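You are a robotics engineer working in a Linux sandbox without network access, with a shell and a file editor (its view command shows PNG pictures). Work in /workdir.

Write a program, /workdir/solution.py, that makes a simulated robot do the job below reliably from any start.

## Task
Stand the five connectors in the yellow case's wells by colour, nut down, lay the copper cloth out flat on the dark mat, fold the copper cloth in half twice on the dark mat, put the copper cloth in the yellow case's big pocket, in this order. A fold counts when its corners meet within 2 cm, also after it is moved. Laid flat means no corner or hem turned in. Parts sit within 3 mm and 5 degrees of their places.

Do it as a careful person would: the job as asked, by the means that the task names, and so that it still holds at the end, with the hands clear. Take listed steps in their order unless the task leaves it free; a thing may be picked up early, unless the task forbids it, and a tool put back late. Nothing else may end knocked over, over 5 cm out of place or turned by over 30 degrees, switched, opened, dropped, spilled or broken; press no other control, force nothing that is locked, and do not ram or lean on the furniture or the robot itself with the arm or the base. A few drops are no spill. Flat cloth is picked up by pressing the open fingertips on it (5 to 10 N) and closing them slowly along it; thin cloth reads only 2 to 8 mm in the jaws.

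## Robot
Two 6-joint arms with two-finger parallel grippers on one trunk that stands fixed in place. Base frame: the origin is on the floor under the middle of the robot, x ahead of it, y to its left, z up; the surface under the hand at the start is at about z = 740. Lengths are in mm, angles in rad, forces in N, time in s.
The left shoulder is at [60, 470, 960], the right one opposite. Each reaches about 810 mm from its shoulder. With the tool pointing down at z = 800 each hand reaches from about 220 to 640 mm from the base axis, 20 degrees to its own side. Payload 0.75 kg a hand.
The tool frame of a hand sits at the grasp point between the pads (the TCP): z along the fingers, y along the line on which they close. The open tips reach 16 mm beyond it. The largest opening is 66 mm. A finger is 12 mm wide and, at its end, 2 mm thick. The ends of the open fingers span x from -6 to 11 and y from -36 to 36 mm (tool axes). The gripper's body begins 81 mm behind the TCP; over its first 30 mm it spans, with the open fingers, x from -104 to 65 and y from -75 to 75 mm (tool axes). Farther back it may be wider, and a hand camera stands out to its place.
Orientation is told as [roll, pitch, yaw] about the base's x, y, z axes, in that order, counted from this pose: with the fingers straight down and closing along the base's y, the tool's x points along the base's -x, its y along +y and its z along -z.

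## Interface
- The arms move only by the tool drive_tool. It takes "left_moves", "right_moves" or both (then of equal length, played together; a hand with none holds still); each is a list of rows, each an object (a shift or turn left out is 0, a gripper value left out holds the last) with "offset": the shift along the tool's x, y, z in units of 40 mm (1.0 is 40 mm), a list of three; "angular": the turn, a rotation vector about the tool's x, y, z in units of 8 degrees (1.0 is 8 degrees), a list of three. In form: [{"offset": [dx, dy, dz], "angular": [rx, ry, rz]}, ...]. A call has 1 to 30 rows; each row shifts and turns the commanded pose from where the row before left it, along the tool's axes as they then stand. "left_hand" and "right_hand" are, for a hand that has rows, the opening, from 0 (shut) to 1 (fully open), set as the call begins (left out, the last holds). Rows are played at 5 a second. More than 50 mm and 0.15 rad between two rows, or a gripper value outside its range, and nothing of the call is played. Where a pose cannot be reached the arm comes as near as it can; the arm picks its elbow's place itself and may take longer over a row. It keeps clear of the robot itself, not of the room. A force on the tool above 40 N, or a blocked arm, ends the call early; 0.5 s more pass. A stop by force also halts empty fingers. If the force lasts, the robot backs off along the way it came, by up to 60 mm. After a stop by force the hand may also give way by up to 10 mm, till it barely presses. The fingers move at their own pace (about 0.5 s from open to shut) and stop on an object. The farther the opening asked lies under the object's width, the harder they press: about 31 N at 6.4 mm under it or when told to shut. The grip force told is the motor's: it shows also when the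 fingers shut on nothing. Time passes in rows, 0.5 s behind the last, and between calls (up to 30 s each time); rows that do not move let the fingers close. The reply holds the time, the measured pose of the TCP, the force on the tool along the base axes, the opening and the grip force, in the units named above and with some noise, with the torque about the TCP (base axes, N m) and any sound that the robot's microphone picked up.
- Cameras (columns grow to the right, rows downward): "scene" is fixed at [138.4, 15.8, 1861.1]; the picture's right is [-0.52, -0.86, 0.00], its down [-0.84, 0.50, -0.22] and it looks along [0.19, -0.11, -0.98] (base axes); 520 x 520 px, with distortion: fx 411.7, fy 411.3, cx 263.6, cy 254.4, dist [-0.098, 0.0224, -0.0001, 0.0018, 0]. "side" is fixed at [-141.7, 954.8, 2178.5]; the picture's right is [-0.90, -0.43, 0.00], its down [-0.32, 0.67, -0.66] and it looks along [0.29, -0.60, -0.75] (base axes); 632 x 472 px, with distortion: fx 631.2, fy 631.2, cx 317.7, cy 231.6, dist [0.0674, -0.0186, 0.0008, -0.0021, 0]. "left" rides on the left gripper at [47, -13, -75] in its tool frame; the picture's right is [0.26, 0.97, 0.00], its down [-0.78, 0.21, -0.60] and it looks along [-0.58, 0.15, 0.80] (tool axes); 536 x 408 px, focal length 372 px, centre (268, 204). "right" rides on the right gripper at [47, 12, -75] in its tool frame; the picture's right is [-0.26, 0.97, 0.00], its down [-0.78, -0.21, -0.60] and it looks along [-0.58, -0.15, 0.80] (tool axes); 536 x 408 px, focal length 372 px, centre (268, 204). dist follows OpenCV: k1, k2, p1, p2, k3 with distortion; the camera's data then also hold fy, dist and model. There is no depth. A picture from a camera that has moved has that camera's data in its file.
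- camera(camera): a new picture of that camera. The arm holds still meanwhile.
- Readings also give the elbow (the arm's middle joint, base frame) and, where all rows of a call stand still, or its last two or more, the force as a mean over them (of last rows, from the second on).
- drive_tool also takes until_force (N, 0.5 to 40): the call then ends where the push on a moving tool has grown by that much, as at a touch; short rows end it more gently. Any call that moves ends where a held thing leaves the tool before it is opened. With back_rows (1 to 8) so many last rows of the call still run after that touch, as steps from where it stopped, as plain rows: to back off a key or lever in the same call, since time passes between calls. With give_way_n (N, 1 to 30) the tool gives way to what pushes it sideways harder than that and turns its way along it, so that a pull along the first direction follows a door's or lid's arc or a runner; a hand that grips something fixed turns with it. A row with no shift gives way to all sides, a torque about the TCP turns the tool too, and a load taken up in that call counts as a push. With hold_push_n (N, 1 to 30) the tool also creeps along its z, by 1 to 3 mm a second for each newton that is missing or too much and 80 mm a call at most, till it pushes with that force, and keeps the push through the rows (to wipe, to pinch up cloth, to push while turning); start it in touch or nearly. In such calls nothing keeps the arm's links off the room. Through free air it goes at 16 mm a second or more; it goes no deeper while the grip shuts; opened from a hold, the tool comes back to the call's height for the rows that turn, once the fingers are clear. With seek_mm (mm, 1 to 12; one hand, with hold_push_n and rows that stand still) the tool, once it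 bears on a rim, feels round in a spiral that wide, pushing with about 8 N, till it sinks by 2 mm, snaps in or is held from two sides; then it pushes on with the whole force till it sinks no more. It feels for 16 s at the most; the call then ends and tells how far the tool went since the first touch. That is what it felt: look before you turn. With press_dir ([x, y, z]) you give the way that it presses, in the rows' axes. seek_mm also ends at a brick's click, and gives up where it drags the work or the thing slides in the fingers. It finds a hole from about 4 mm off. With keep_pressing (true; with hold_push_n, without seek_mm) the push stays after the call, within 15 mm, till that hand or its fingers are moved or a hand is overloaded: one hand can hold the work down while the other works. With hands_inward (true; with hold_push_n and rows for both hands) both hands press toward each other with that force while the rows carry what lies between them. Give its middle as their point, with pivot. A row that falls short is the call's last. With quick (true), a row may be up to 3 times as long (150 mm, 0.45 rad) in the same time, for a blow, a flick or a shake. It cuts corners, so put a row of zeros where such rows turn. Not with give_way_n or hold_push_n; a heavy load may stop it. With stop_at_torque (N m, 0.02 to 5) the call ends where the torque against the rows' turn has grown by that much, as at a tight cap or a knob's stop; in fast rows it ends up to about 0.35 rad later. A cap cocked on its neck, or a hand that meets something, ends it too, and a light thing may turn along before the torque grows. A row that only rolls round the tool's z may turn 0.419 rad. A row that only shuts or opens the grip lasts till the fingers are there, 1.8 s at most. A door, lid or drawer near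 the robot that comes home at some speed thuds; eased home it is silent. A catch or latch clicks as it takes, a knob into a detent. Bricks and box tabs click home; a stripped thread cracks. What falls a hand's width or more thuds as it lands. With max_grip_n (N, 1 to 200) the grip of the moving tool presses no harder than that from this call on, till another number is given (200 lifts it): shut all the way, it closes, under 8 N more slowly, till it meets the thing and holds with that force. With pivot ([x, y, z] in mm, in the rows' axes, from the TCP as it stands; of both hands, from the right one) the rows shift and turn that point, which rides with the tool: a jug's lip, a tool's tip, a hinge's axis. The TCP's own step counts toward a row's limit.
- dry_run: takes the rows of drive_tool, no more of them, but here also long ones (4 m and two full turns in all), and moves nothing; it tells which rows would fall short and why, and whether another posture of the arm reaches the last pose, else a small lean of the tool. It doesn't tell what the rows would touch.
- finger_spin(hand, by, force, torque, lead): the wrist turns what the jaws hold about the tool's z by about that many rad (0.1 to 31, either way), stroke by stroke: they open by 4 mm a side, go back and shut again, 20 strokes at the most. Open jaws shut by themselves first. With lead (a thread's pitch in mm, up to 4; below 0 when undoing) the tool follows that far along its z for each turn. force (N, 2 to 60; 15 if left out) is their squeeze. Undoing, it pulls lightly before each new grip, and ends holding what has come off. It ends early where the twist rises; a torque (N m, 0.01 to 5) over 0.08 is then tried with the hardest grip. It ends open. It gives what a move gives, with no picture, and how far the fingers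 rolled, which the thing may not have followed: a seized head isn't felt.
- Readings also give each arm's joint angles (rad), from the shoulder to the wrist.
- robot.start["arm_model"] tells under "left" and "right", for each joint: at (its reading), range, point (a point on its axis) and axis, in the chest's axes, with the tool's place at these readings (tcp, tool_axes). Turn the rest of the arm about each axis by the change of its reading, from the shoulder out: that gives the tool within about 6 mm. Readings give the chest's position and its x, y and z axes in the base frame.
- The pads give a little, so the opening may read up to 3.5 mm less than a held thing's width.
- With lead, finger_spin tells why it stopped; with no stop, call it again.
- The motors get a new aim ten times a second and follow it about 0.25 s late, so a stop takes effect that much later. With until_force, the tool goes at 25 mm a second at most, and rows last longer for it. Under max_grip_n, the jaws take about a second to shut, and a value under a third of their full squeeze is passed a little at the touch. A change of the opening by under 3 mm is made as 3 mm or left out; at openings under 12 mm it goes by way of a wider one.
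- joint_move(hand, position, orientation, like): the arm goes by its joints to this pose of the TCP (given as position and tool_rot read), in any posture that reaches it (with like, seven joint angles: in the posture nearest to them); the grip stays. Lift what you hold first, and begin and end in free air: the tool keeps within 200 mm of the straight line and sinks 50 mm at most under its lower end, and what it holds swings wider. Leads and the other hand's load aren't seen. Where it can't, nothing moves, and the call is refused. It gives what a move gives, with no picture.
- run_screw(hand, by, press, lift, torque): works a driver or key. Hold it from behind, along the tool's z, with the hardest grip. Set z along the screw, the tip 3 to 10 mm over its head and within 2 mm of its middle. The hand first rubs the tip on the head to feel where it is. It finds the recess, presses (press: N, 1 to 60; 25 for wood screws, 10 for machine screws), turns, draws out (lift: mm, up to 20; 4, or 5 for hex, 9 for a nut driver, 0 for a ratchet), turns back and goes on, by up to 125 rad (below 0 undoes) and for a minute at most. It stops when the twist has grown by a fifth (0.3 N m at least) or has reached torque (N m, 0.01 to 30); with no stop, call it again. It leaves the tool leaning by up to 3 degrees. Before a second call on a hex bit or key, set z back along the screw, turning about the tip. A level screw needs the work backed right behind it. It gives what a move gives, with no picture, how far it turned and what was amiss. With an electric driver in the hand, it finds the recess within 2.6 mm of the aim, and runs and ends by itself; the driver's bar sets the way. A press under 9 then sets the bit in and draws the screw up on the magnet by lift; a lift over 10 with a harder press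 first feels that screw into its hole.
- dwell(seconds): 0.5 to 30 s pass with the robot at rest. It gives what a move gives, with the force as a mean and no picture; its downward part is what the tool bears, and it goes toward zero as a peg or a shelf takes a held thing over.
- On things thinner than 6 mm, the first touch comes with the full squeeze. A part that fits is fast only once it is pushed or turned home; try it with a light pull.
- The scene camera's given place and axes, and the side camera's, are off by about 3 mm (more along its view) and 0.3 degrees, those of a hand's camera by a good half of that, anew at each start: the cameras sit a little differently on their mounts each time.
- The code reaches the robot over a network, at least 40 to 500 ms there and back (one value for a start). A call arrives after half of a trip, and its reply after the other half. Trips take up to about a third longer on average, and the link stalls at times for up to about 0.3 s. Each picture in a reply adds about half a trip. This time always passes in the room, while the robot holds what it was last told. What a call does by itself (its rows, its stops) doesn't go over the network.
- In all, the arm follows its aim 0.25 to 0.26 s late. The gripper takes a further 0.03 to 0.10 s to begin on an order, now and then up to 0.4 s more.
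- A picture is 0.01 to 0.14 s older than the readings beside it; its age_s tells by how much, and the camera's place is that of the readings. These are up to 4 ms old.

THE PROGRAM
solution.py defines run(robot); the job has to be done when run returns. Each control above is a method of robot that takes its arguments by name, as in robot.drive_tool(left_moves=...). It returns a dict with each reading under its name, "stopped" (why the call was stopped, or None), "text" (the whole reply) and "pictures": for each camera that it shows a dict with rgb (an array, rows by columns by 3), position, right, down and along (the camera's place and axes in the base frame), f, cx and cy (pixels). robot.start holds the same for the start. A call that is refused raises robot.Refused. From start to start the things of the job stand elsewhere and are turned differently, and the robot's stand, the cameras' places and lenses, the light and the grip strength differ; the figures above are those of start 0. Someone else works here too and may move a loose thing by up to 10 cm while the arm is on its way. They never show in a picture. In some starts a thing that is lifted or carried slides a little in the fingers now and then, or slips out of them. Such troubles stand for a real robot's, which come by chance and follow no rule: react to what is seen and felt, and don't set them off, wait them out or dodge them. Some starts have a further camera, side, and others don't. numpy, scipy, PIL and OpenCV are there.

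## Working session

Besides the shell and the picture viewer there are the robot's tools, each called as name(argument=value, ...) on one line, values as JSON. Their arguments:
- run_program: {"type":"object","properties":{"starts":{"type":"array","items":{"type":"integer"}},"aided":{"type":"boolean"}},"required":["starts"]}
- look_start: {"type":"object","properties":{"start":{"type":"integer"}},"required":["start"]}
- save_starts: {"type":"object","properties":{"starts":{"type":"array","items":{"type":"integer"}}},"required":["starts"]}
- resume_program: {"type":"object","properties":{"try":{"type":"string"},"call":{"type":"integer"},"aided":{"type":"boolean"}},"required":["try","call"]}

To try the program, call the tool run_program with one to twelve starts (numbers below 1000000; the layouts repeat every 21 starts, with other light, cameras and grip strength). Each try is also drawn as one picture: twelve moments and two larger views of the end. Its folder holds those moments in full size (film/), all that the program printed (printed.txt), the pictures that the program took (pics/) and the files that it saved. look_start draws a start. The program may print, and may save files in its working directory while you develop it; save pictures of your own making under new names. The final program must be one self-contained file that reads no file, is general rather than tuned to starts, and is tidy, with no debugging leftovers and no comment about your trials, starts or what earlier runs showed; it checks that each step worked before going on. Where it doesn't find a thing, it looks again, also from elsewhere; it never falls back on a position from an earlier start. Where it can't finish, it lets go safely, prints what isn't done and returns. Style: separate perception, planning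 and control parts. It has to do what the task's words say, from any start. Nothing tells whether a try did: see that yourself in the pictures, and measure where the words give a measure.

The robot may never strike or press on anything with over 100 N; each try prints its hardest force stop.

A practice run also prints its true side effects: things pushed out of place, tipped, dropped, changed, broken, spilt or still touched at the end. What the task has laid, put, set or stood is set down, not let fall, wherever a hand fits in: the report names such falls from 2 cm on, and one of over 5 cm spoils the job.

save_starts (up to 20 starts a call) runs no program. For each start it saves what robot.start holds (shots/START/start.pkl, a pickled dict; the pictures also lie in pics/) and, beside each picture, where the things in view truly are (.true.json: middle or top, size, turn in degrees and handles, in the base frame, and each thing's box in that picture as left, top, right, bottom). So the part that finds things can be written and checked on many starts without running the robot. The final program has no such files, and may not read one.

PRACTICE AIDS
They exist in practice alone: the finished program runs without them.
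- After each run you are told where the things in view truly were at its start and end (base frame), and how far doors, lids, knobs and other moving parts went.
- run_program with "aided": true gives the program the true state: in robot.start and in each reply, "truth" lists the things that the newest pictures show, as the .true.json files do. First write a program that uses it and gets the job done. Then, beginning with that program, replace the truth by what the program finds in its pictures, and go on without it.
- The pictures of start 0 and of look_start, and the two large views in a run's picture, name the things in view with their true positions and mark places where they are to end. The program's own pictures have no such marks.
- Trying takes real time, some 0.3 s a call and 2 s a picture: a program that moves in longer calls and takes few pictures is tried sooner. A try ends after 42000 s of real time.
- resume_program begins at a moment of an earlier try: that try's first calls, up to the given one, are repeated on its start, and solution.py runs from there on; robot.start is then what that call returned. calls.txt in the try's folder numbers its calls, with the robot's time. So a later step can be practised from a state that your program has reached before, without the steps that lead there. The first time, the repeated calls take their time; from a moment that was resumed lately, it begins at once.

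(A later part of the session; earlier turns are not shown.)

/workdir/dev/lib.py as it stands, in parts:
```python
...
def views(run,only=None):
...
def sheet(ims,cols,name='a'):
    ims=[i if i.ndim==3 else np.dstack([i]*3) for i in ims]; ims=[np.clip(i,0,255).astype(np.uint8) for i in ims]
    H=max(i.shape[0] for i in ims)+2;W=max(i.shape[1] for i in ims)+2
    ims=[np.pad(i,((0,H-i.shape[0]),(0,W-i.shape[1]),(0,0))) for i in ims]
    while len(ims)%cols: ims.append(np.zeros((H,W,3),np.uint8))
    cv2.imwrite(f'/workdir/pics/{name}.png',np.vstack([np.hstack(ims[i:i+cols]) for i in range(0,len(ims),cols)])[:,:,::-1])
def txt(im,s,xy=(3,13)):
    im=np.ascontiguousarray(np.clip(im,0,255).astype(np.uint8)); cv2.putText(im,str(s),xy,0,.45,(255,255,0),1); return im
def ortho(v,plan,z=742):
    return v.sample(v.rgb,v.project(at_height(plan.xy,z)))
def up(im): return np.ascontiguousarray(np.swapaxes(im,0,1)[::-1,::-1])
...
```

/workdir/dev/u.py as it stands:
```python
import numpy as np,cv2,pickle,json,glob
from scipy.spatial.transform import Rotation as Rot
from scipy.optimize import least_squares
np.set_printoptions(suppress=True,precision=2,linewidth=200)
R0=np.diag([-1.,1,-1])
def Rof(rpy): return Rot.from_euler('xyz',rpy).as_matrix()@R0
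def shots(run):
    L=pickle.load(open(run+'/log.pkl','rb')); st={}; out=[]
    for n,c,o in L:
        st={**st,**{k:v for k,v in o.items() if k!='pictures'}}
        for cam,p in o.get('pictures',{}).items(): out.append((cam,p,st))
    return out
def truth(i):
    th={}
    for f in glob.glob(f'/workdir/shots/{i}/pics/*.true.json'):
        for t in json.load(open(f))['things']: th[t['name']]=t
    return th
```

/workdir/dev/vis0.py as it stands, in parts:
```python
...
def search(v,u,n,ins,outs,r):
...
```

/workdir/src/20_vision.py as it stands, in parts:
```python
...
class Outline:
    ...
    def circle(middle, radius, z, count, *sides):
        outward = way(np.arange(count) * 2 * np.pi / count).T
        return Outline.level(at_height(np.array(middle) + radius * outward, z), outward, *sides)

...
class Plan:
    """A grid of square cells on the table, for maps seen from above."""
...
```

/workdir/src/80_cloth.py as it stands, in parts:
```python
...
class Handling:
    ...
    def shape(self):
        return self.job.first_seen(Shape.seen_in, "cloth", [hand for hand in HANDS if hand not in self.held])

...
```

run_program(starts=[60,61,62,63,64,65,66,67,68,69,70,71], aided=true)

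```text
start 60: the program ran to its end; ended at 634 s after 366 calls; force stops 0; side effects: none; picture: runs/058_start60/film.png
truly, at the start (base frame, mm): red attenuator middle [328.0, -505.0, 768.0], turned 9.0 degrees; orange attenuator middle [275.0, -492.0, 768.0], turned 2.0 degrees; blue attenuator middle [241.0, -216.0, 768.0], turned -95.0 degrees; white finned load middle [422.0, -517.0, 769.0], turned 180.0 degrees; green stub aerial middle [250.0, -301.0, 780.0], turned 69.0 degrees; copper cloth middle [376.0, 340.0, 760.0], its own corners [[441.0, 421.0, 741.0], [361.0, 351.0, 741.0], [284.0, 285.0, 741.0], [455.0, 352.0, 741.0]], 21% lying open; dark mat top [430.0, 20.0, 742.0], turned -90.0 degrees; yellow case's big pocket top [465.0, -325.0, 744.0], turned -90.0 degrees; yellow case middle [435.0, -325.0, 757.0], turned -90.0 degrees; leaflet middle [772.0, -65.0, 873.0], turned -89.0 degrees
truly, at the end (base frame, mm): red attenuator middle [328.0, -505.0, 768.0], turned 9.0 degrees; orange attenuator middle [275.0, -492.0, 768.0], turned 2.0 degrees; blue attenuator middle [241.0, -216.0, 768.0], turned -95.0 degrees; white finned load middle [422.0, -517.0, 769.0], turned 180.0 degrees; green stub aerial middle [250.0, -301.0, 780.0], turned 69.0 degrees; copper cloth middle [400.0, -16.0, 746.0], its own corners [[319.0, -160.0, 743.0], [324.0, -147.0, 759.0], [311.0, 115.0, 747.0], [316.0, 125.0, 748.0]], 47% lying open; dark mat top [430.0, 20.0, 742.0], turned -90.0 degrees; yellow case's big pocket top [465.0, -325.0, 744.0], turned -90.0 degrees
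p10 h56: 21 O D 38 S 40 L 88 A L 98 B 93 F1 51 (17) F2 ! 51 (16) F2 ! 51 (17) F2 t ! 47 (21) TIME t633

start 61: the program ran to its end; ended at 629 s after 368 calls; force stops 0; side effects: shield cloth is still touched; picture: runs/058_start61/film.png
truly, at the start (base frame, mm): red attenuator middle [233.0, -478.0, 768.0], turned 39.0 degrees; orange attenuator middle [247.0, -398.0, 768.0], turned -79.0 degrees; blue attenuator middle [223.0, -313.0, 768.0], turned -94.0 degrees; white finned load middle [384.0, -555.0, 769.0], turned 66.0 degrees; green stub aerial middle [242.0, -560.0, 780.0], turned 35.0 degrees; copper cloth middle [353.0, 261.0, 761.0], its own corners [[437.0, 315.0, 753.0], [353.0, 275.0, 741.0], [264.0, 173.0, 743.0], [426.0, 274.0, 741.0]], 18% lying open; dark mat top [430.0, -30.0, 742.0], turned -90.0 degrees; yellow case's big pocket top [465.0, -375.0, 744.0], turned -90.0 degrees; yellow case middle [435.0, -375.0, 757.0], turned -90.0 degrees
truly, at the end (base frame, mm): red attenuator middle [233.0, -478.0, 768.0], turned 39.0 degrees; orange attenuator middle [247.0, -398.0, 768.0], turned -79.0 degrees; blue attenuator middle [223.0, -313.0, 768.0], turned -94.0 degrees; white finned load middle [384.0, -555.0, 769.0], turned 66.0 degrees; green stub aerial middle [242.0, -560.0, 780.0], turned 35.0 degrees; copper cloth middle [435.0, -8.0, 747.0], its own corners [[525.0, -167.0, 757.0], [587.0, 97.0, 757.0], [300.0, 163.0, 746.0], [289.0, -130.0, 757.0]], 85% lying open; dark mat top [430.0, -30.0, 742.0], turned -90.0 degrees; yellow case's big pocket top [465.0, -375.0, 744.0], turned -90.0 degrees; yellow case middle [435.0, -375.0, 757.0], turned -90.0 degrees; leaflet middle [809.0, -110.0,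 873.0], turned -89.0 degrees
p10 h56: 18 O D 44 S 32 ! 33 O D 36 S 63 L 100 B 95 F1 51 (42) G 16 O D 30 ! 32 O D 45 S 52 L 87 A TIME t628

start 62: the program ran to its end; ended at 564 s after 279 calls; force stops 0; side effects: none; picture: runs/058_start62/film.png
truly, at the start (base frame, mm): red attenuator middle [308.0, -556.0, 768.0], turned 43.0 degrees; orange attenuator middle [226.0, -360.0, 768.0], turned -122.0 degrees; blue attenuator middle [222.0, -280.0, 768.0], turned -91.0 degrees; white finned load middle [253.0, -453.0, 769.0], turned -92.0 degrees; green stub aerial middle [261.0, -313.0, 780.0], turned 127.0 degrees; copper cloth middle [410.0, 294.0, 760.0], its own corners [[469.0, 370.0, 744.0], [405.0, 307.0, 741.0], [325.0, 206.0, 741.0], [484.0, 346.0, 741.0]], 21% lying open; dark mat top [430.0, -30.0, 742.0], turned -90.0 degrees; yellow case's big pocket top [465.0, -375.0, 744.0], turned -90.0 degrees; yellow case middle [435.0, -375.0, 757.0], turned -90.0 degrees
truly, at the end (base frame, mm): red attenuator middle [308.0, -556.0, 768.0], turned 43.0 degrees; orange attenuator middle [226.0, -360.0, 768.0], turned -122.0 degrees; blue attenuator middle [222.0, -280.0, 768.0], turned -91.0 degrees; white finned load middle [253.0, -453.0, 769.0], turned -92.0 degrees; green stub aerial middle [261.0, -313.0, 780.0], turned 127.0 degrees; copper cloth middle [463.0, -390.0, 748.0], its own corners [[382.0, -316.0, 745.0], [385.0, -314.0, 747.0], [387.0, -310.0, 748.0], [390.0, -311.0, 752.0]], 26% lying open; dark mat top [430.0, -30.0, 742.0], turned -90.0 degrees; yellow case's big pocket top [465.0, -375.0, 744.0], turned -90.0 degrees
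p10 h56: 21 O D 40 S 35 L 97 B 93 F1 51 (13) F2 ! 49 (15) F2 27 (24) W 26 (12) END1 t564| t564

start 63: the program ran to its end; ended at 673 s after 428 calls; force stops 0; side effects: shield cloth is still touched; picture: runs/058_start63/film.png
truly, at the start (base frame, mm): red attenuator middle [313.0, -581.0, 768.0], turned -94.0 degrees; orange attenuator middle [222.0, -409.0, 768.0], turned -172.0 degrees; blue attenuator middle [226.0, -301.0, 768.0], turned -99.0 degrees; white finned load middle [252.0, -523.0, 769.0], turned -159.0 degrees; green stub aerial middle [259.0, -344.0, 780.0], turned -52.0 degrees; copper cloth middle [429.0, 303.0, 762.0], its own corners [[524.0, 330.0, 741.0], [429.0, 302.0, 741.0], [327.0, 242.0, 741.0], [506.0, 333.0, 760.0]], 19% lying open; dark mat top [430.0, -30.0, 742.0], turned -90.0 degrees; yellow case's big pocket top [465.0, -375.0, 744.0], turned -90.0 degrees; yellow case middle [435.0, -375.0, 757.0], turned -90.0 degrees; leaflet middle [777.0, 18.0, 873.0], turned -97.0 degrees
truly, at the end (base frame, mm): red attenuator middle [313.0, -581.0, 768.0], turned -94.0 degrees; orange attenuator middle [222.0, -409.0, 768.0], turned -172.0 degrees; blue attenuator middle [226.0, -301.0, 768.0], turned -99.0 degrees; white finned load middle [252.0, -523.0, 769.0], turned -159.0 degrees; green stub aerial middle [259.0, -344.0, 780.0], turned -52.0 degrees; copper cloth middle [370.0, 109.0, 763.0], its own corners [[435.0, 86.0, 743.0], [386.0, 110.0, 743.0], [372.0, 197.0, 741.0], [367.0, 140.0, 743.0]], 18% lying open; dark mat top [430.0, -30.0, 742.0], turned -90.0 degrees; yellow case's big pocket top [465.0, -375.0, 744.0], turned -90.0 degrees
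p10 h36: 19 O D 46 S 42 L 84 A L 94 A L 95 A L 96 B 92 F1 50 (12) F2 t ! 26 (240) G 17 O TIME t672

start 64: the program ran to its end; ended at 671 s after 369 calls; force stops 0; side effects: none; picture: runs/058_start64/film.png
truly, at the start (base frame, mm): red attenuator middle [255.0, -479.0, 768.0], turned -88.0 degrees; orange attenuator middle [253.0, -360.0, 768.0], turned -36.0 degrees; blue attenuator middle [227.0, -282.0, 768.0], turned -95.0 degrees; white finned load middle [350.0, -569.0, 769.0], turned 108.0 degrees; green stub aerial middle [292.0, -560.0, 780.0], turned -145.0 degrees; copper cloth middle [443.0, 336.0, 757.0], its own corners [[533.0, 379.0, 741.0], [437.0, 352.0, 741.0], [334.0, 273.0, 741.0], [510.0, 322.0, 741.0]], 21% lying open; dark mat top [430.0, -30.0, 742.0], turned -90.0 degrees; yellow case's big pocket top [465.0, -375.0, 744.0], turned -90.0 degrees; yellow case middle [435.0, -375.0, 757.0], turned -90.0 degrees
truly, at the end (base frame, mm): red attenuator middle [255.0, -479.0, 768.0], turned -88.0 degrees; orange attenuator middle [253.0, -360.0, 768.0], turned -36.0 degrees; blue attenuator middle [227.0, -282.0, 768.0], turned -95.0 degrees; white finned load middle [350.0, -569.0, 769.0], turned 108.0 degrees; green stub aerial middle [292.0, -560.0, 780.0], turned -145.0 degrees; copper cloth middle [414.0, -53.0, 748.0], its own corners [[322.0, 4.0, 746.0], [336.0, 18.0, 743.0], [332.0, 20.0, 744.0], [347.0, 25.0, 756.0]], 27% lying open; dark mat top [430.0, -30.0, 742.0], turned -90.0 degrees; yellow case's big pocket top [465.0, -375.0, 744.0], turned -90.0 degrees
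p14 h56: 21 O D 34 S 45 L 96 A L 99 B 92 F1 ! 91 (316) A L 99 B 97 F1 50 (13) F2 ! 50 (16) F2 27 (34) TIME t670

start 65: the program ran to its end; ended at 571 s after 279 calls; force stops 0; side effects: none; picture: runs/058_start65/film.png
truly, at the start (base frame, mm): red attenuator middle [251.0, -373.0, 768.0], turned -73.0 degrees; orange attenuator middle [253.0, -451.0, 768.0], turned -97.0 degrees; blue attenuator middle [244.0, -270.0, 768.0], turned -95.0 degrees; white finned load middle [333.0, -562.0, 769.0], turned 32.0 degrees; green stub aerial middle [237.0, -318.0, 780.0], turned 74.0 degrees; copper cloth middle [402.0, 297.0, 759.0], its own corners [[458.0, 384.0, 741.0], [398.0, 311.0, 741.0], [334.0, 197.0, 741.0], [466.0, 361.0, 741.0]], 23% lying open; dark mat top [430.0, -30.0, 742.0], turned -90.0 degrees; yellow case's big pocket top [465.0, -375.0, 744.0], turned -90.0 degrees; yellow case middle [435.0, -375.0, 757.0], turned -90.0 degrees
truly, at the end (base frame, mm): red attenuator middle [251.0, -373.0, 768.0], turned -73.0 degrees; orange attenuator middle [253.0, -451.0, 768.0], turned -97.0 degrees; blue attenuator middle [244.0, -270.0, 768.0], turned -95.0 degrees; white finned load middle [333.0, -562.0, 769.0], turned 32.0 degrees; green stub aerial middle [237.0, -318.0, 780.0], turned 74.0 degrees; copper cloth middle [457.0, -388.0, 748.0], its own corners [[371.0, -315.0, 747.0], [373.0, -320.0, 745.0], [376.0, -318.0, 758.0], [379.0, -316.0, 758.0]], 27% lying open; dark mat top [430.0, -30.0, 742.0], turned -90.0 degrees; yellow case's big pocket top [466.0, -375.0, 744.0], turned -90.0 degrees
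p14 h56: 23 O D 43 S 47 L ! 75 A L 100 B 95 F1 51 (15) F2 26 (38) W 27 (15) END1 t571| t571

start 66: the program ran to its end; ended at 685 s after 343 calls; force stops 0; side effects: none; picture: runs/058_start66/film.png
truly, at the start (base frame, mm): red attenuator middle [417.0, -635.0, 768.0], turned -1.0 degrees; orange attenuator middle [291.0, -512.0, 768.0], turned -87.0 degrees; blue attenuator middle [296.0, -447.0, 768.0], turned 178.0 degrees; white finned load middle [381.0, -587.0, 769.0], turned -72.0 degrees; green stub aerial middle [304.0, -318.0, 780.0], turned 170.0 degrees; copper cloth middle [471.0, 295.0, 761.0], its own corners [[546.0, 360.0, 749.0], [461.0, 302.0, 741.0], [380.0, 218.0, 741.0], [530.0, 288.0, 752.0]], 17% lying open; dark mat top [480.0, -80.0, 742.0], turned -90.0 degrees; yellow case's big pocket top [515.0, -425.0, 744.0], turned -90.0 degrees; yellow case middle [485.0, -425.0, 757.0], turned -90.0 degrees
truly, at the end (base frame, mm): red attenuator middle [417.0, -635.0, 768.0], turned -1.0 degrees; orange attenuator middle [291.0, -512.0, 768.0], turned -87.0 degrees; blue attenuator middle [296.0, -447.0, 768.0], turned 178.0 degrees; white finned load middle [381.0, -587.0, 769.0], turned -72.0 degrees; green stub aerial middle [304.0, -318.0, 780.0], turned 170.0 degrees; copper cloth middle [396.0, -48.0, 745.0], its own corners [[331.0, -205.0, 743.0], [319.0, -210.0, 743.0], [313.0, 104.0, 743.0], [344.0, 118.0, 752.0]], 52% lying open; dark mat top [480.0, -80.0, 742.0], turned -90.0 degrees; yellow case's big pocket top [515.0, -425.0, 744.0], turned -90.0 degrees
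p14 h36: 17 O D 40 S 44 L 73 A L ! 24 O D 53 S 38 L 94 A L 100 B 91 A L 98 B 93 F1 52 (35) TIME t684

start 67: the program ran to its end; ended at 591 s after 293 calls; force stops 0; side effects: none; picture: runs/058_start67/film.png
truly, at the start (base frame, mm): red attenuator middle [281.0, -480.0, 768.0], turned -136.0 degrees; orange attenuator middle [445.0, -532.0, 768.0], turned -56.0 degrees; blue attenuator middle [289.0, -280.0, 768.0], turned -80.0 degrees; white finned load middle [378.0, -529.0, 769.0], turned -111.0 degrees; green stub aerial middle [286.0, -369.0, 780.0], turned -108.0 degrees; copper cloth middle [451.0, 274.0, 759.0], its own corners [[503.0, 358.0, 750.0], [448.0, 287.0, 741.0], [364.0, 184.0, 741.0], [534.0, 336.0, 741.0]], 24% lying open; dark mat top [480.0, -30.0, 742.0], turned -90.0 degrees; yellow case's big pocket top [515.0, -375.0, 744.0], turned -90.0 degrees; yellow case middle [485.0, -375.0, 757.0], turned -90.0 degrees
truly, at the end (base frame, mm): red attenuator middle [281.0, -480.0, 768.0], turned -136.0 degrees; orange attenuator middle [445.0, -532.0, 768.0], turned -56.0 degrees; blue attenuator middle [289.0, -280.0, 768.0], turned -80.0 degrees; white finned load middle [378.0, -529.0, 769.0], turned -111.0 degrees; green stub aerial middle [286.0, -369.0, 780.0], turned -108.0 degrees; copper cloth middle [512.0, -391.0, 748.0], its own corners [[436.0, -317.0, 748.0], [434.0, -317.0, 745.0], [430.0, -320.0, 758.0], [431.0, -319.0, 756.0]], 26% lying open; dark mat top [480.0, -30.0, 742.0], turned -90.0 degrees; yellow case's big pocket top [516.0, -375.0, 744.0], turned -90.0 degrees
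p14 h36: 24 O D 33 S 44 L 93 A L 100 B 95 F1 50 (13) F2 t 26 (13) W 26 (14) END1 t590| t590

start 68: the program ran to its end; ended at 630 s after 364 calls; force stops 0; side effects: none; picture: runs/058_start68/film.png
truly, at the start (base frame, mm): red attenuator middle [241.0, -361.0, 768.0], turned -16.0 degrees; orange attenuator middle [259.0, -409.0, 768.0], turned -100.0 degrees; blue attenuator middle [241.0, -274.0, 768.0], turned -85.0 degrees; white finned load middle [241.0, -494.0, 769.0], turned 85.0 degrees; green stub aerial middle [238.0, -315.0, 780.0], turned -85.0 degrees; copper cloth middle [439.0, 307.0, 761.0], its own corners [[519.0, 359.0, 741.0], [435.0, 323.0, 741.0], [351.0, 230.0, 741.0], [489.0, 298.0, 741.0]], 19% lying open; dark mat top [430.0, -30.0, 742.0], turned -90.0 degrees; yellow case's big pocket top [465.0, -375.0, 744.0], turned -90.0 degrees; yellow case middle [435.0, -375.0, 757.0], turned -90.0 degrees
truly, at the end (base frame, mm): red attenuator middle [241.0, -361.0, 768.0], turned -16.0 degrees; orange attenuator middle [259.0, -409.0, 768.0], turned -100.0 degrees; blue attenuator middle [241.0, -274.0, 768.0], turned -85.0 degrees; white finned load middle [241.0, -494.0, 769.0], turned 85.0 degrees; green stub aerial middle [238.0, -315.0, 780.0], turned -85.0 degrees; copper cloth middle [445.0, -9.0, 743.0], its own corners [[290.0, 158.0, 746.0], [596.0, 135.0, 756.0], [598.0, -170.0, 747.0], [281.0, -159.0, 753.0]], 99% lying open; dark mat top [430.0, -30.0, 742.0], turned -90.0 degrees; yellow case's big pocket top [466.0, -375.0, 744.0], turned -90.0 degrees
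p10 h36: 19 O D 35 S 43 L 99 B 92 F1 51 (4) F2 t 26 (16) W 26 (24) END1 t421| G 18 O D 23 ! 25 O D 60 S 53 L 99 TIME t630

start 69: the program ran to its end; ended at 664 s after 365 calls; force stops 0; side effects: none; picture: runs/058_start69/film.png
truly, at the start (base frame, mm): red attenuator middle [363.0, -630.0, 768.0], turned 31.0 degrees; orange attenuator middle [332.0, -526.0, 768.0], turned -166.0 degrees; blue attenuator middle [253.0, -270.0, 768.0], turned -111.0 degrees; white finned load middle [235.0, -417.0, 769.0], turned 37.0 degrees; green stub aerial middle [257.0, -331.0, 780.0], turned -91.0 degrees; copper cloth middle [365.0, 285.0, 761.0], its own corners [[471.0, 327.0, 760.0], [373.0, 290.0, 741.0], [246.0, 245.0, 741.0], [435.0, 310.0, 766.0]], 21% lying open; dark mat top [430.0, -30.0, 742.0], turned -90.0 degrees; yellow case's big pocket top [465.0, -375.0, 744.0], turned -90.0 degrees; yellow case middle [435.0, -375.0, 757.0], turned -90.0 degrees
truly, at the end (base frame, mm): red attenuator middle [363.0, -630.0, 768.0], turned 31.0 degrees; orange attenuator middle [332.0, -526.0, 768.0], turned -166.0 degrees; blue attenuator middle [253.0, -270.0, 768.0], turned -111.0 degrees; white finned load middle [235.0, -417.0, 769.0], turned 37.0 degrees; green stub aerial middle [257.0, -331.0, 780.0], turned -91.0 degrees; copper cloth middle [459.0, -389.0, 748.0], its own corners [[377.0, -316.0, 746.0], [376.0, -318.0, 747.0], [376.0, -321.0, 760.0], [375.0, -321.0, 745.0]], 26% lying open; dark mat top [430.0, -30.0, 742.0], turned -90.0 degrees; yellow case's big pocket top [466.0, -375.0, 744.0], turned -90.0 degrees
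p10 h36: 21 O D 32 S 55 L 96 A L 96 B 95 F1 50 (15) F2 ! 50 (14) F2 ! 50 (13) F2 25 (28) W 26 (15) END1 t663| t663

start 70: the program ran to its end; ended at 634 s after 389 calls; force stops 0; side effects: none; picture: runs/058_start70/film.png
truly, at the start (base frame, mm): red attenuator middle [284.0, -481.0, 768.0], turned 99.0 degrees; orange attenuator middle [291.0, -554.0, 768.0], turned 72.0 degrees; blue attenuator middle [291.0, -317.0, 768.0], turned 33.0 degrees; white finned load middle [342.0, -613.0, 769.0], turned 69.0 degrees; green stub aerial middle [286.0, -374.0, 780.0], turned -111.0 degrees; copper cloth middle [446.0, 298.0, 762.0], its own corners [[521.0, 363.0, 744.0], [442.0, 302.0, 741.0], [377.0, 201.0, 741.0], [519.0, 336.0, 742.0]], 19% lying open; dark mat top [480.0, -80.0, 742.0], turned -90.0 degrees; yellow case's big pocket top [515.0, -425.0, 744.0], turned -90.0 degrees; yellow case middle [485.0, -425.0, 757.0], turned -90.0 degrees
truly, at the end (base frame, mm): red attenuator middle [284.0, -481.0, 768.0], turned 99.0 degrees; orange attenuator middle [291.0, -554.0, 768.0], turned 72.0 degrees; blue attenuator middle [291.0, -317.0, 768.0], turned 33.0 degrees; white finned load middle [342.0, -613.0, 769.0], turned 69.0 degrees; green stub aerial middle [286.0, -374.0, 780.0], turned -111.0 degrees; copper cloth middle [403.0, -41.0, 746.0], its own corners [[323.0, -189.0, 743.0], [320.0, 101.0, 743.0], [314.0, 103.0, 743.0], [321.0, -182.0, 744.0]], 47% lying open; dark mat top [480.0, -80.0, 742.0], turned -90.0 degrees; yellow case's big pocket top [515.0, -425.0, 744.0], turned -90.0 degrees
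p14 h56: 19 O D 45 S 47 L 91 A L 100 B 97 F1 50 (7) F2 ! 50 (10) F2 ! 49 (7) F2 ! 49 (11) F2 ! 48 (9) F2 ! 47 (7) TIME t633

start 71: the program ran to its end; ended at 629 s after 346 calls; force stops 0; side effects: shield cloth is still touched; picture: runs/058_start71/film.png
truly, at the start (base frame, mm): red attenuator middle [316.0, -553.0, 768.0], turned 145.0 degrees; orange attenuator middle [228.0, -382.0, 768.0], turned -102.0 degrees; blue attenuator middle [251.0, -270.0, 768.0], turned -72.0 degrees; white finned load middle [248.0, -507.0, 769.0], turned -63.0 degrees; green stub aerial middle [252.0, -315.0, 780.0], turned -121.0 degrees; copper cloth middle [384.0, 288.0, 761.0], its own corners [[430.0, 375.0, 753.0], [382.0, 299.0, 741.0], [318.0, 186.0, 741.0], [440.0, 306.0, 748.0]], 20% lying open; dark mat top [430.0, -30.0, 742.0], turned -90.0 degrees; yellow case's big pocket top [465.0, -375.0, 744.0], turned -90.0 degrees; yellow case middle [435.0, -375.0, 757.0], turned -90.0 degrees
truly, at the end (base frame, mm): red attenuator middle [316.0, -553.0, 768.0], turned 145.0 degrees; orange attenuator middle [228.0, -382.0, 768.0], turned -102.0 degrees; blue attenuator middle [251.0, -270.0, 768.0], turned -72.0 degrees; white finned load middle [248.0, -507.0, 769.0], turned -63.0 degrees; green stub aerial middle [252.0, -315.0, 780.0], turned -121.0 degrees; copper cloth middle [437.0, 4.0, 745.0], its own corners [[280.0, -147.0, 753.0], [294.0, 148.0, 753.0], [570.0, 150.0, 759.0], [559.0, -140.0, 759.0]], 92% lying open; dark mat top [430.0, -30.0, 742.0], turned -90.0 degrees; yellow case's big pocket top [465.0, -375.0, 744.0], turned -90.0 degrees; leaflet middle [770.0, -148.0, 873.0], turned -103.0 degrees; yellow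 case middle [435.0, -375.0, 757.0], turned -90.0 degrees; carton of tripod heads middle [850.0, 464.0, 787.0], turned -89.0 degrees
p10 h36: 20 O D 35 S 45 L 48 O D 32 S 30 ! 35 G 17 O D 20 ! 21 O D 33 S 54 L 92 A L 89 A L 94 A TIME t628
```

```bash
cd /workdir/runs; for s in 60 62 63 64 65 67; do echo == $s; sed -n '/QUARTER/,$p' 058_start$s/log.txt | grep -v 'text:' | cut -c1-190 | head -48; done
```

```text
== 60
[205] QUARTER t=386 
   [207] hems l[-1,0] [[325,-174,743],[329,-180,758],[322,145,747],[326,151,747]]
   [213] touch 42 l miss[0,1,3] at[334,-15] yaw -0 lean 24
   [216] slid l [337,-16] miss [0,1,3] [0,-2,3]
   [219] hems l[-2,0] [[325,-174,743],[329,-179,758],[319,140,746],[327,151,748]]
   [226] touch 42 l miss[-1,1,0] at[325,-15] yaw -0 lean 24
   [229] gaps [0.0] at ['[328,-18,4][24,-1]'] [[325,-174,743],[329,-179,758],[319,139,745],[325,150,748]]
   [238] touch 46 l miss[-1,2,0] at[324,-14] yaw -0 lean 24
   [241] gaps [0.0] at ['[326,-16,4][24,0]'] [[325,-174,743],[329,-179,758],[319,139,746],[325,150,748]]
   [243] SETBACK the fingers get no hold on the cloth
[246] SHAPE 0.520/0.51 true [[325,-174,743],[329,-179,758],[319,139,746],[325,150,748]]
      frame [[323,-181],[487,-177],[486,144],[319,151]] [164,321,167,332] ['Tip([327,145],140,f10)', 'Tip([328,-174],-126,f9)']
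      MEET 16 
[246] QUARTER t=447 
   [248] hems l[-2,0] [[325,-174,743],[329,-179,758],[319,139,746],[325,150,748]]
   [254] touch 42 l miss[0,-1,2] at[334,-16] yaw -1 lean 24
   [257] slid l [337,-15] miss [0,-1,2] [1,-1,3]
   [260] hems l[-3,0] [[325,-174,743],[329,-177,759],[319,139,746],[326,149,748]]
   [267] touch 42 l miss[0,0,-1] at[326,-15] yaw -1 lean 24
   [270] gaps [0.0] at ['[328,-16,4][24,0]'] [[325,-174,743],[329,-177,759],[319,138,746],[325,149,748]]
   [279] touch 46 l miss[-1,2,-1] at[325,-13] yaw -1 lean 24
   [282] gaps [0.0] at ['[327,-15,4][24,0]'] [[325,-174,743],[330,-177,759],[319,138,746],[325,149,748]]
   [284] SETBACK the fingers get no hold on the cloth
[287] SHAPE 0.518/0.51 true [[325,-174,743],[330,-177,759],[319,139,746],[325,149,748]]
      frame [[322,-180],[487,-177],[486,144],[321,150]] [165,322,165,330] ['Tip([328,-174],-134,f9)']
      MEET 17 
[287] QUARTER t=511 
   [289] hems l[-2,0] [[325,-174,743],[330,-177,759],[319,139,746],[325,149,748]]
   [295] touch 42 l miss[0,1,1] at[334,-14] yaw -0 lean 24
   [298] slid l [337,-15] miss [0,1,1] [2,-2,1]
   [301] hems l[3,0] [[325,-174,743],[330,-177,758],[317,134,746],[323,144,748]]
   [307] touch 42 l miss[2,0,0] at[334,-15] yaw -0 lean 24
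   [310] gaps [0.7] at ['[334,-26,4][25,-2]'] [[325,-174,743],[330,-177,758],[317,134,746],[323,144,748]]
   [319] touch 46 l miss[1,-1,-1] at[333,-16] yaw -0 lean 24
   [322] gaps [1.7] at ['[336,-17,4][25,-1]'] [[325,-174,743],[326,-159,759],[315,131,745],[322,143,748]]
   [325] lifted [339,-14,22] TOP ONLY [[325,-174,743],[325,-155,759],[315,129,746],[322,143,748]]
   [326] low ['[339,-14,22]'] [[325,-174,743],[325,-155,759],[315,129,746],[322,143,748]]
   [333] hems l[1,0] [[325,-174,743],[326,-154,759],[314,124,747],[322,143,748]]
   [339] touch 42 l miss[1,0,1] at[334,-15] yaw -0 lean 24
   [342] gaps [0.0] at ['[336,-16,4][25,-1]'] [[324,-172,743],[325,-153,759],[312,119,745],[320,137,749]]
   [351] touch 46 l miss[0,0,-1] at[334,-16] yaw -0 lean 24
  [352] stopped: stopped in row 1 (left hand): the held thing left the tool; the commanded pose is now the measured one
   [354] gaps [2.0] at ['[335,-18,4][25,0]'] [[320,-164,743],[324,-150,759],[311,117,746],[317,128,748]]
   [357] lifted [339,-17,26] lower held [[319,-160,743],[324,-147,759],[311,114,746],[316,125,747]]
   [359] hems r[-2,0] [[319,-160,743],[324,-147,759],[311,114,746],[316,125,748]]
   [363] SETBACK the way is blocked
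[366] SHAPE 0.479/0.47 true [[319,-160,743],[324,-147,759],[311,115,747],[316,125,748]]
      frame [[326,-162],[485,-179],[483,151],[321,128]] [160,330,164,290] ['Tip([333,-9],-173,f10)']
== 62
[165] QUARTER t=346 
   [167] hems l[0,0] [[325,-183,743],[338,-186,743],[326,140,743],[323,145,747]]
   [173] touch 42 l miss[0,0,3] at[336,-21] yaw -1 lean 24
   [175] slid l [340,-21] miss [0,0,3] [-2,-2,3]
   [178] hems l[-1,0] [[325,-180,743],[338,-186,743],[325,139,743],[322,141,747]]
   [185] touch 42 l miss[0,2,-1] at[329,-18] yaw -1 lean 24
   [188] gaps [0.0] at ['[329,-20,4][24,0]'] [[325,-179,743],[338,-186,743],[325,138,743],[322,141,747]]
   [197] touch 46 l miss[-1,1,0] at[328,-20] yaw -1 lean 24
   [200] gaps [0.0] at ['[329,-20,4][24,0]'] [[325,-179,743],[338,-186,743],[325,138,743],[322,141,747]]
   [202] SETBACK the fingers get no hold on the cloth
[205] SHAPE 0.518/0.49 true [[325,-179,743],[338,-186,743],[325,138,743],[322,141,747]]
      frame [[325,-186],[489,-184],[486,141],[322,141]] [164,325,165,327] []
      MEET 15 
[205] QUARTER t=411 
   [207] hems l[-1,0] [[325,-179,743],[338,-186,743],[325,138,743],[322,141,747]]
   [213] touch 42 l miss[1,-1,2] at[339,-23] yaw 0 lean 24
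   [215] slid l [341,-22] miss [1,-1,2] [1,2,2]
   [218] hems l[-2,0] [[324,-177,743],[338,-186,743],[325,138,743],[322,141,747]]
   [224] touch 42 l miss[-1,1,0] at[329,-21] yaw 0 lean 24
   [227] gaps [2.0] at ['[331,-23,4][24,0]'] [[316,-165,743],[327,-171,743],[316,123,743],[314,129,746]]
   [230] lifted [333,-20,25] lower held [[314,-157,743],[325,-163,743],[315,122,743],[314,128,746]]
   [232] hems r[-2,0] [[314,-157,743],[324,-163,743],[315,122,743],[314,128,746]]
   [238] touch 44 r miss[1,0,0] at[480,-21] yaw 0 lean 9
   [241] gaps [2.7] at ['[484,-22,1][10,1]'] [[322,-157,744],[325,-161,743],[319,120,743],[323,125,746]]
   [244] low ['[345,-99,40]', '[493,-101,12]'] [[319,22,743],[324,26,746],[326,37,745],[332,45,749]]
[251] SHAPE 0.276/0.27 true [[321,5,743],[326,8,746],[328,19,745],[333,25,750]]
      frame [[342,-145],[504,-135],[491,35],[319,25]] [162,170,173,172] ['Tip([330,19],150,f13)']
      MEET 24 
   [253] closeup
[254] STOW t=511 
   [263] touch 48 r miss[-2,-1,-1] at[420,-130] yaw 6 lean 9
   [266] gaps [9.5] at ['[420,-103,1][-2,20]'] [[321,5,743],[325,9,746],[328,19,745],[334,23,750]]
   took {r:Tip([423,-140],-84,f0)}
   [269] low ['[467,-422,23]'] [[383,-301,745],[386,-299,747],[388,-294,748],[390,-295,752]]
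[276] SHAPE 0.237/0.26 true [[382,-316,745],[385,-314,747],[387,-310,748],[390,-311,752]]
      frame [[389,-480],[539,-479],[546,-323],[388,-318]] [150,156,158,161] []
      MEET 12 beyond -5
   [278] closeup
== 63
[297] QUARTER t=480 
   [299] hems l[2,0] [[324,-179,743],[326,145,743],[322,142,745],[322,-179,755]]
   [305] touch 42 l miss[0,1,4] at[336,-19] yaw -1 lean 24
   [307] slid l [339,-20] miss [0,1,4] [-2,-2,4]
   [310] hems l[2,0] [[324,-179,743],[326,145,743],[320,137,745],[323,-179,756]]
   [317] touch 42 l miss[1,1,1] at[329,-19] yaw -1 lean 24
   [320] gaps [2.0] at ['[329,-26,5][25,-1]'] [[324,-179,743],[323,139,743],[309,120,744],[317,-168,755]]
   [323] lifted [331,-23,16] TOP ONLY [[324,-179,743],[323,139,743],[309,119,745],[315,-162,754]]
   [324] low ['[331,-23,16]'] [[324,-179,743],[323,139,743],[309,119,745],[315,-162,754]]
   [331] hems l[1,0] [[324,-179,743],[323,139,743],[307,113,745],[316,-161,755]]
   [337] touch 42 l miss[0,2,1] at[330,-18] yaw -1 lean 24
   [340] gaps [1.2] at ['[331,-29,5][25,-2]'] [[320,-175,743],[319,133,743],[305,107,744],[311,-150,756]]
   [343] lifted [332,-24,14] lower held [[320,-174,743],[319,133,743],[305,107,745],[311,-143,755]]
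   [345] hems r[3,0] [[320,-174,743],[319,133,743],[305,107,745],[311,-143,755]]
   [351] touch 44 r miss[1,0,1] at[482,-21] yaw -1 lean 10
   [354] gaps [9.0] at ['[486,-23,1][11,0]'] [[325,-174,744],[323,134,743],[312,110,744],[316,-136,756]]
   [355] SETBACK the cloth has left the fingers
[359] SHAPE 0.262/0.26 true [[442,-32,748],[378,64,743],[290,154,743],[291,85,743]]
      frame [[227,66],[492,-76],[471,101],[283,165]] [300,178,198,113] ['Tip([455,-25],-54,f62)', 'Tip([257,88],-143,f36)', 'Tip([295,150],130,f19)', 'Tip([299,38],-125,f9)']
      MEET 240 
[359] FETCH t=569 
   [366] touch 42 l miss[-2,0,2] at[384,60] yaw -52 lean 0
   [368] gaps [9.9] at ['[378,56,5][0,0]'] 
[377] SHAPE 0.161/0.17 true [[434,86,743],[386,110,743],[374,197,741],[370,136,743]]
[377] OPEN_OUT t=614 
   located l[1,-9] rise 0
   [390] touch 38 l miss[-2,0,3] at[284,143] yaw -106 lean 2
   [392] gaps [0.0] at ['[298,139,5][1,0]'] 
   located l[0,-2] rise 0
   [408] touch 46 l miss[-1,1,1] at[289,140] yaw -106 lean 2
   [410] gaps [0.2] at ['[309,135,6][1,0]'] 
   located l[0,0] rise 1
   [426] touch 56 l miss[-1,0,0] at[293,138] yaw -106 lean 2
   [428] gaps [2.9] at ['[319,126,7][2,-1]'] 
   took {l:Tip([274,144],163,f12)}
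== 64
[279] QUARTER t=518 
   [281] hems l[-1,0] [[322,-185,744],[325,-182,743],[317,144,743],[319,137,754]]
   [287] touch 42 l miss[1,1,2] at[334,-22] yaw 1 lean 24
   [289] slid l [339,-23] miss [1,1,2] [-1,-2,2]
   [292] hems l[-1,0] [[322,-182,744],[325,-182,743],[318,144,743],[317,132,754]]
   [298] touch 42 l miss[1,1,-1] at[326,-23] yaw 1 lean 24
   [301] gaps [0.0] at ['[327,-25,3][24,0]'] [[322,-182,744],[325,-182,743],[315,140,743],[315,129,755]]
   [311] touch 46 l miss[-1,1,-1] at[325,-23] yaw 1 lean 24
   [314] gaps [0.0] at ['[326,-22,3][24,0]'] [[322,-182,744],[325,-182,743],[315,140,743],[315,129,755]]
   [316] SETBACK the fingers get no hold on the cloth
[319] SHAPE 0.525/0.5 true [[322,-182,744],[325,-182,743],[315,140,743],[315,129,755]]
      frame [[325,-187],[489,-183],[484,142],[318,138]] [165,326,166,326] []
      MEET 16 
[319] QUARTER t=582 
   [321] hems l[-1,0] [[322,-182,744],[325,-182,743],[315,140,743],[315,129,755]]
   [327] touch 42 l miss[1,0,2] at[336,-24] yaw 1 lean 24
   [329] slid l [342,-24] miss [1,0,2] [0,-1,2]
   [332] hems l[-2,0] [[323,-181,744],[325,-182,743],[315,140,743],[315,127,754]]
   [339] touch 42 l miss[0,-1,-1] at[327,-25] yaw 1 lean 24
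   [342] gaps [2.1] at ['[330,-27,3][24,0]'] [[319,-174,744],[320,-171,743],[304,118,743],[308,115,753]]
   [345] lifted [333,-25,22] lower held [[317,-169,744],[318,-166,743],[304,118,743],[308,115,753]]
   [347] hems r[0,0] [[317,-169,744],[318,-165,743],[304,118,743],[308,115,753]]
   [353] touch 44 r miss[3,1,1] at[482,-20] yaw 1 lean 12
   [356] gaps [6.3] at ['[487,-17,1][13,2]'] [[330,-165,744],[326,-163,743],[309,117,743],[317,109,754]]
   [359] low ['[348,-100,36]', '[500,-99,11]'] [[320,16,746],[335,33,743],[331,36,744],[346,41,756]]
[366] SHAPE 0.275/0.27 true [[322,4,746],[336,18,743],[332,20,744],[347,25,756]]
      frame [[346,-138],[509,-133],[507,35],[322,23]] [163,168,185,163] ['Tip([337,15],151,f17)', 'Tip([502,-127],-36,f9)']
      MEET 34 
   [368] closeup
== 65
[205] QUARTER t=422 
   [207] hems l[1,0] [[326,-186,743],[329,-183,757],[324,140,751],[327,141,750]]
   [213] touch 42 l miss[1,0,4] at[336,-21] yaw 1 lean 24
   [215] slid l [343,-21] miss [1,0,4] [0,0,4]
   [218] hems l[1,0] [[326,-186,743],[331,-181,757],[323,135,749],[327,141,750]]
   [224] touch 42 l miss[1,1,1] at[328,-21] yaw 1 lean 24
   [227] gaps [3.5] at ['[331,-28,4][25,-1]'] [[320,-177,743],[326,-174,757],[311,116,751],[313,117,749]]
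   [230] lifted [334,-24,16] lower held [[318,-170,743],[324,-168,757],[311,116,751],[312,116,749]]
   [232] hems r[0,0] [[318,-170,743],[324,-168,757],[311,116,751],[312,116,749]]
   [238] touch 44 r miss[1,0,0] at[480,-19] yaw 1 lean 12
   [241] gaps [8.8] at ['[485,-22,1][13,1]'] [[321,-169,743],[334,-164,758],[317,117,751],[316,117,749]]
   [244] low ['[344,-97,34]', '[493,-97,14]'] [[317,34,744],[318,23,743],[338,41,769],[333,23,760]]
[251] SHAPE 0.269/0.26 true [[317,15,744],[317,3,743],[338,21,769],[334,3,760]]
      frame [[338,-146],[502,-132],[485,34],[315,22]] [165,167,171,169] ['Tip([347,-136],-131,f12)', 'Tip([320,15],126,f8)']
      MEET 38 
   [253] closeup
[254] STOW t=519 
   [263] touch 48 r miss[-1,0,-1] at[418,-127] yaw 7 lean 9
   [266] gaps [8.8] at ['[423,-105,0][-1,20]'] [[317,15,744],[317,3,743],[337,23,766],[334,3,760]]
   took {r:Tip([420,-139],-83,f0)}
   [269] low ['[467,-423,22]'] [[373,-298,747],[375,-303,745],[378,-300,758],[381,-298,757]]
[276] SHAPE 0.234/0.27 true [[371,-315,747],[373,-320,745],[376,-318,758],[379,-316,758]]
      frame [[390,-481],[541,-467],[534,-313],[379,-323]] [151,155,156,159] []
      MEET 15 beyond -6
   [278] closeup
== 67
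[199] QUARTER t=408 
   [201] hems l[-3,0] [[323,-177,743],[324,-172,755],[326,146,755],[334,145,749]]
   [207] touch 42 l miss[0,0,2] at[330,-18] yaw -1 lean 24
   [210] slid l [337,-18] miss [0,0,2] [2,-3,2]
   [213] hems l[-1,0] [[323,-177,743],[325,-172,755],[324,140,753],[335,145,750]]
   [219] touch 42 l miss[1,-2,-1] at[325,-20] yaw -1 lean 24
   [222] gaps [1.7] at ['[327,-21,3][24,-1]'] [[323,-176,743],[318,-156,754],[316,129,750],[333,139,751]]
   [225] lifted [329,-18,21] TOP ONLY [[323,-176,743],[319,-153,754],[316,128,750],[334,139,751]]
   [226] low ['[329,-18,21]'] [[323,-176,743],[319,-153,754],[316,128,750],[334,139,751]]
   [233] hems l[4,0] [[323,-176,743],[319,-149,754],[315,122,749],[334,139,752]]
   [239] touch 42 l miss[1,0,1] at[329,-18] yaw -1 lean 24
   [242] gaps [2.0] at ['[331,-24,4][25,-1]'] [[319,-166,743],[318,-145,754],[308,109,751],[322,120,751]]
   [245] lifted [333,-20,16] lower held [[318,-160,743],[316,-139,754],[309,108,751],[322,119,751]]
   [247] hems r[0,0] [[317,-160,743],[316,-139,754],[309,108,751],[322,119,751]]
   [253] touch 44 r miss[2,-1,1] at[479,-21] yaw -1 lean 10
   [256] gaps [8.1] at ['[482,-22,2][11,0]'] [[321,-159,743],[323,-140,754],[312,110,751],[323,119,751]]
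   [259] low ['[392,-95,32]', '[537,-100,10]'] [[385,44,745],[382,39,743],[383,49,755],[379,44,755]]
[266] SHAPE 0.266/0.26 true [[384,23,745],[382,21,743],[383,28,754],[379,23,754]]
      frame [[389,-139],[548,-128],[543,42],[375,27]] [159,170,168,166] ['Tip([395,-130],-125,f11)', 'Tip([382,20],133,f9)']
      MEET 13 
   [268] closeup
[269] STOW t=539 
   [277] touch 48 r miss[-1,1,-1] at[467,-121] yaw 3 lean 9
   [280] gaps [8.7] at ['[470,-100,2][-1,20]'] [[384,23,745],[382,21,743],[381,29,754],[378,24,753]]
   took {r:Tip([469,-133],-86,f0)}
   [283] low ['[514,-427,21]'] [[434,-300,747],[433,-300,745],[429,-301,759],[430,-302,756]]
[290] SHAPE 0.239/0.26 true [[436,-317,748],[434,-317,745],[430,-320,758],[431,-319,756]]
      frame [[441,-484],[594,-477],[592,-320],[433,-325]] [153,157,159,159] []
      MEET 14 beyond -4
   [292] closeup
```

```bash
cd /workdir/dev; cat > t51.py <<'E'
from lib import *
import re
# ortho crops of the near hem after each peel, with the touch that followed
ims=[]
for r in sorted(glob.glob('/workdir/runs/%s_start*'%sys.argv[1])):
    L=[l for l in open(r+'/log.txt').read().split('\n') if 'text:' not in l]; inq=False
    for i,l in enumerate(L):
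        if re.match(r'\[\d+\] [A-Z_]+ t=',l): inq='QUARTER' in l
        m=re.match(r'\s+\[(\d+)\] hems l',l)
        if not(inq and m) or 'gaps' not in L[i+2] and 'stopped' not in L[i+2]: continue
        c=int(m.group(1)); t=re.search(r'miss\[(.*?)\] at\[(\d+),(-?\d+)\]',L[i+1]); g=re.search(r'gaps \[(.*?)\]',L[i+2]+L[i+3]).group(1)
        res='TOP' if 'TOP' in L[i+3] else 'LOW' if 'lower' in L[i+3] else ''
        xy=np.array([float(t.group(2)),float(t.group(3))]); v=views(r.split('/')[-1],lambda d:d['call']==c)[0]
        pl=Plan(xy-(22,45),xy+(28,45),0.4); im=up(ortho(v,pl,744)*1.5); im=np.ascontiguousarray(np.clip(im,0,255).astype(np.uint8))
        H,W=im.shape[:2]
        for dy in (-22,22): cv2.circle(im,(int(W/2+dy/.4),int(H-(22-5.5)/.4)),2,(0,255,255),-1)
        ims.append(txt(im,'%s@%d g%s z%s %s'%(r[-2:],c,g,t.group(1).split(',')[2],res)))
sheet(ims,6)
E
python3 t51.py 058
```

```text
(no output)
```

View /workdir/pics/a.png

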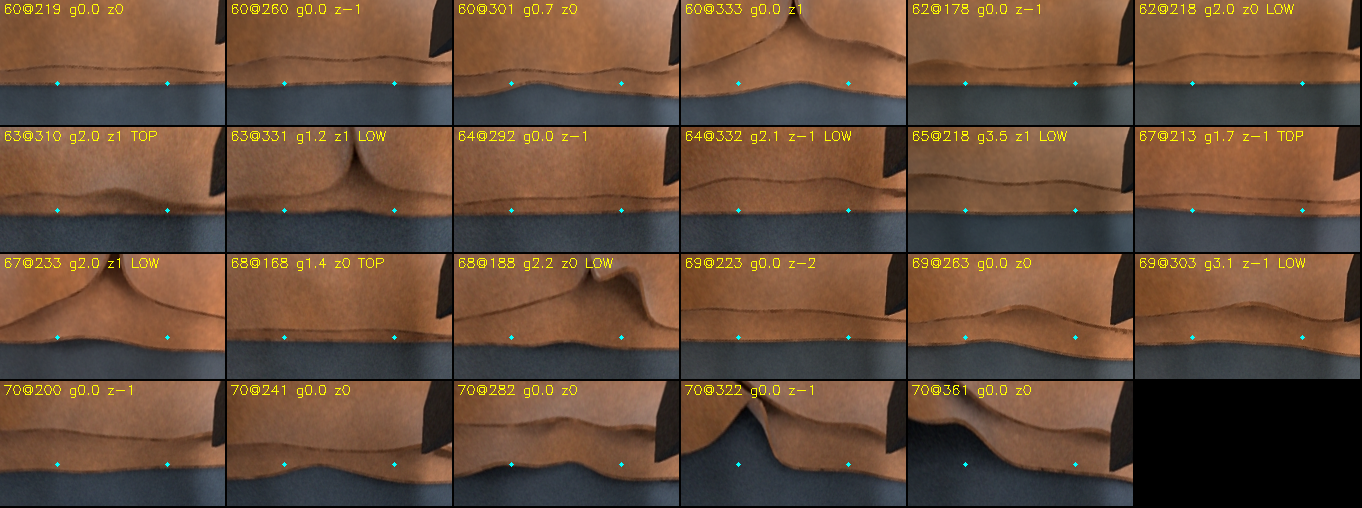

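```bash
cd /workdir/dev; cat t44.py; python3 t44.py 058; cd ../runs; grep -E '^\s+\[(359|36[0-3])\]' 058_start60/log.txt | cut -c1-330
```

```text
import re,glob,sys,numpy as np
for f in sorted(sum((glob.glob('/workdir/runs/%s_*/log.txt'%p) for p in sys.argv[1:]),[])):
    last=None; out=[]
    for l in open(f):
        m=re.match(r'\[\d+\] (LAY_BY_EDGE|IRON|BRUSH|HALVE|QUARTER|STOW|OPEN_OUT|FETCH)',l)
        if m: last=m.group(1)[0]+(l.split()[-1].replace('-1','o').replace('1','s') if m.group(1)[0]=='L' else '')
        m=re.match(r'\[\d+\] SHAPE ([\d.]+)/\S+ true (\S+)',l)
        if m and float(m.group(1))>.9 and last and last[0] in 'LIB':
            c=np.array(eval(m.group(2))); mid=c.mean(0)
            o=[int(np.argmax((c[:,:2]-mid[:2])@d)) for d in ((-1,1),(-1,-1),(1,1),(1,-1))]
            out.append('%s[%s]'%(last,' '.join('%s%d'%('*'*(k%2),c[k,2]-743) for k in o)))
    print(f.split('/')[-2][-2:],*out)
60 Lt=s82[*4 0 1 *0] Lt=236[0 *17 *0 4] I[0 *15 *0 5]
61 Lt=255[3 *4 *0 1] I[1 *5 *0 2] Lt=579[3 *14 *12 3]
62 Lt=s98[*1 6 1 *0] I[*1 0 1 *0]
63 Lt=244[5 *26 *25 0] Lt=292[*0 0 8 *0] Lt=340[2 *16 *0 0] I[0 *11 *0 0]
64 Lt=s77[*3 7 4 *20] Lt=232[5 *1 *0 0] I[0 *1 *0 0] Lt=382[*12 1 4 *8] I[*9 0 3 *7]
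65 Lt=253[6 *14 *0 0] I[7 *13 *0 0]
66 Lt=380[5 *2 *1 0] Lt=459[*9 0 0 *5] I[*9 0 0 *5] Lt=545[1 *0 *0 1] I[1 *0 *0 1]
67 Lt=s97[*9 4 2 *0] Lt=259[13 *13 *0 14] I[9 *11 *0 14]
68 Lt=s60[*0 7 3 *0] I[*0 8 3 *0] Lt=599[3 *10 *13 4]
69 Lt=s80[*0 7 0 *0] Lt=235[2 *26 *16 0] I[4 *13 *15 0]
70 Lt=s70[*0 0 0 *0] Lt=22s[1 *1 *20 0] I[0 *1 *12 0]
71 Lt=474[*10 6 3 *20] Lt=527[0 *31 *2 0] Lt=578[*10 10 8 *5]
   [359] hems r[-2,0] [[319,-160,743],[324,-147,759],[311,114,746],[316,125,748]]
  [363] text: ['right hand out of reach, approached as far as the arm can: row 2 (row 2: the arm would meet the other arm; short by 4.0 mm and 0.0 rad)']
   [363] SETBACK the way is blocked
```

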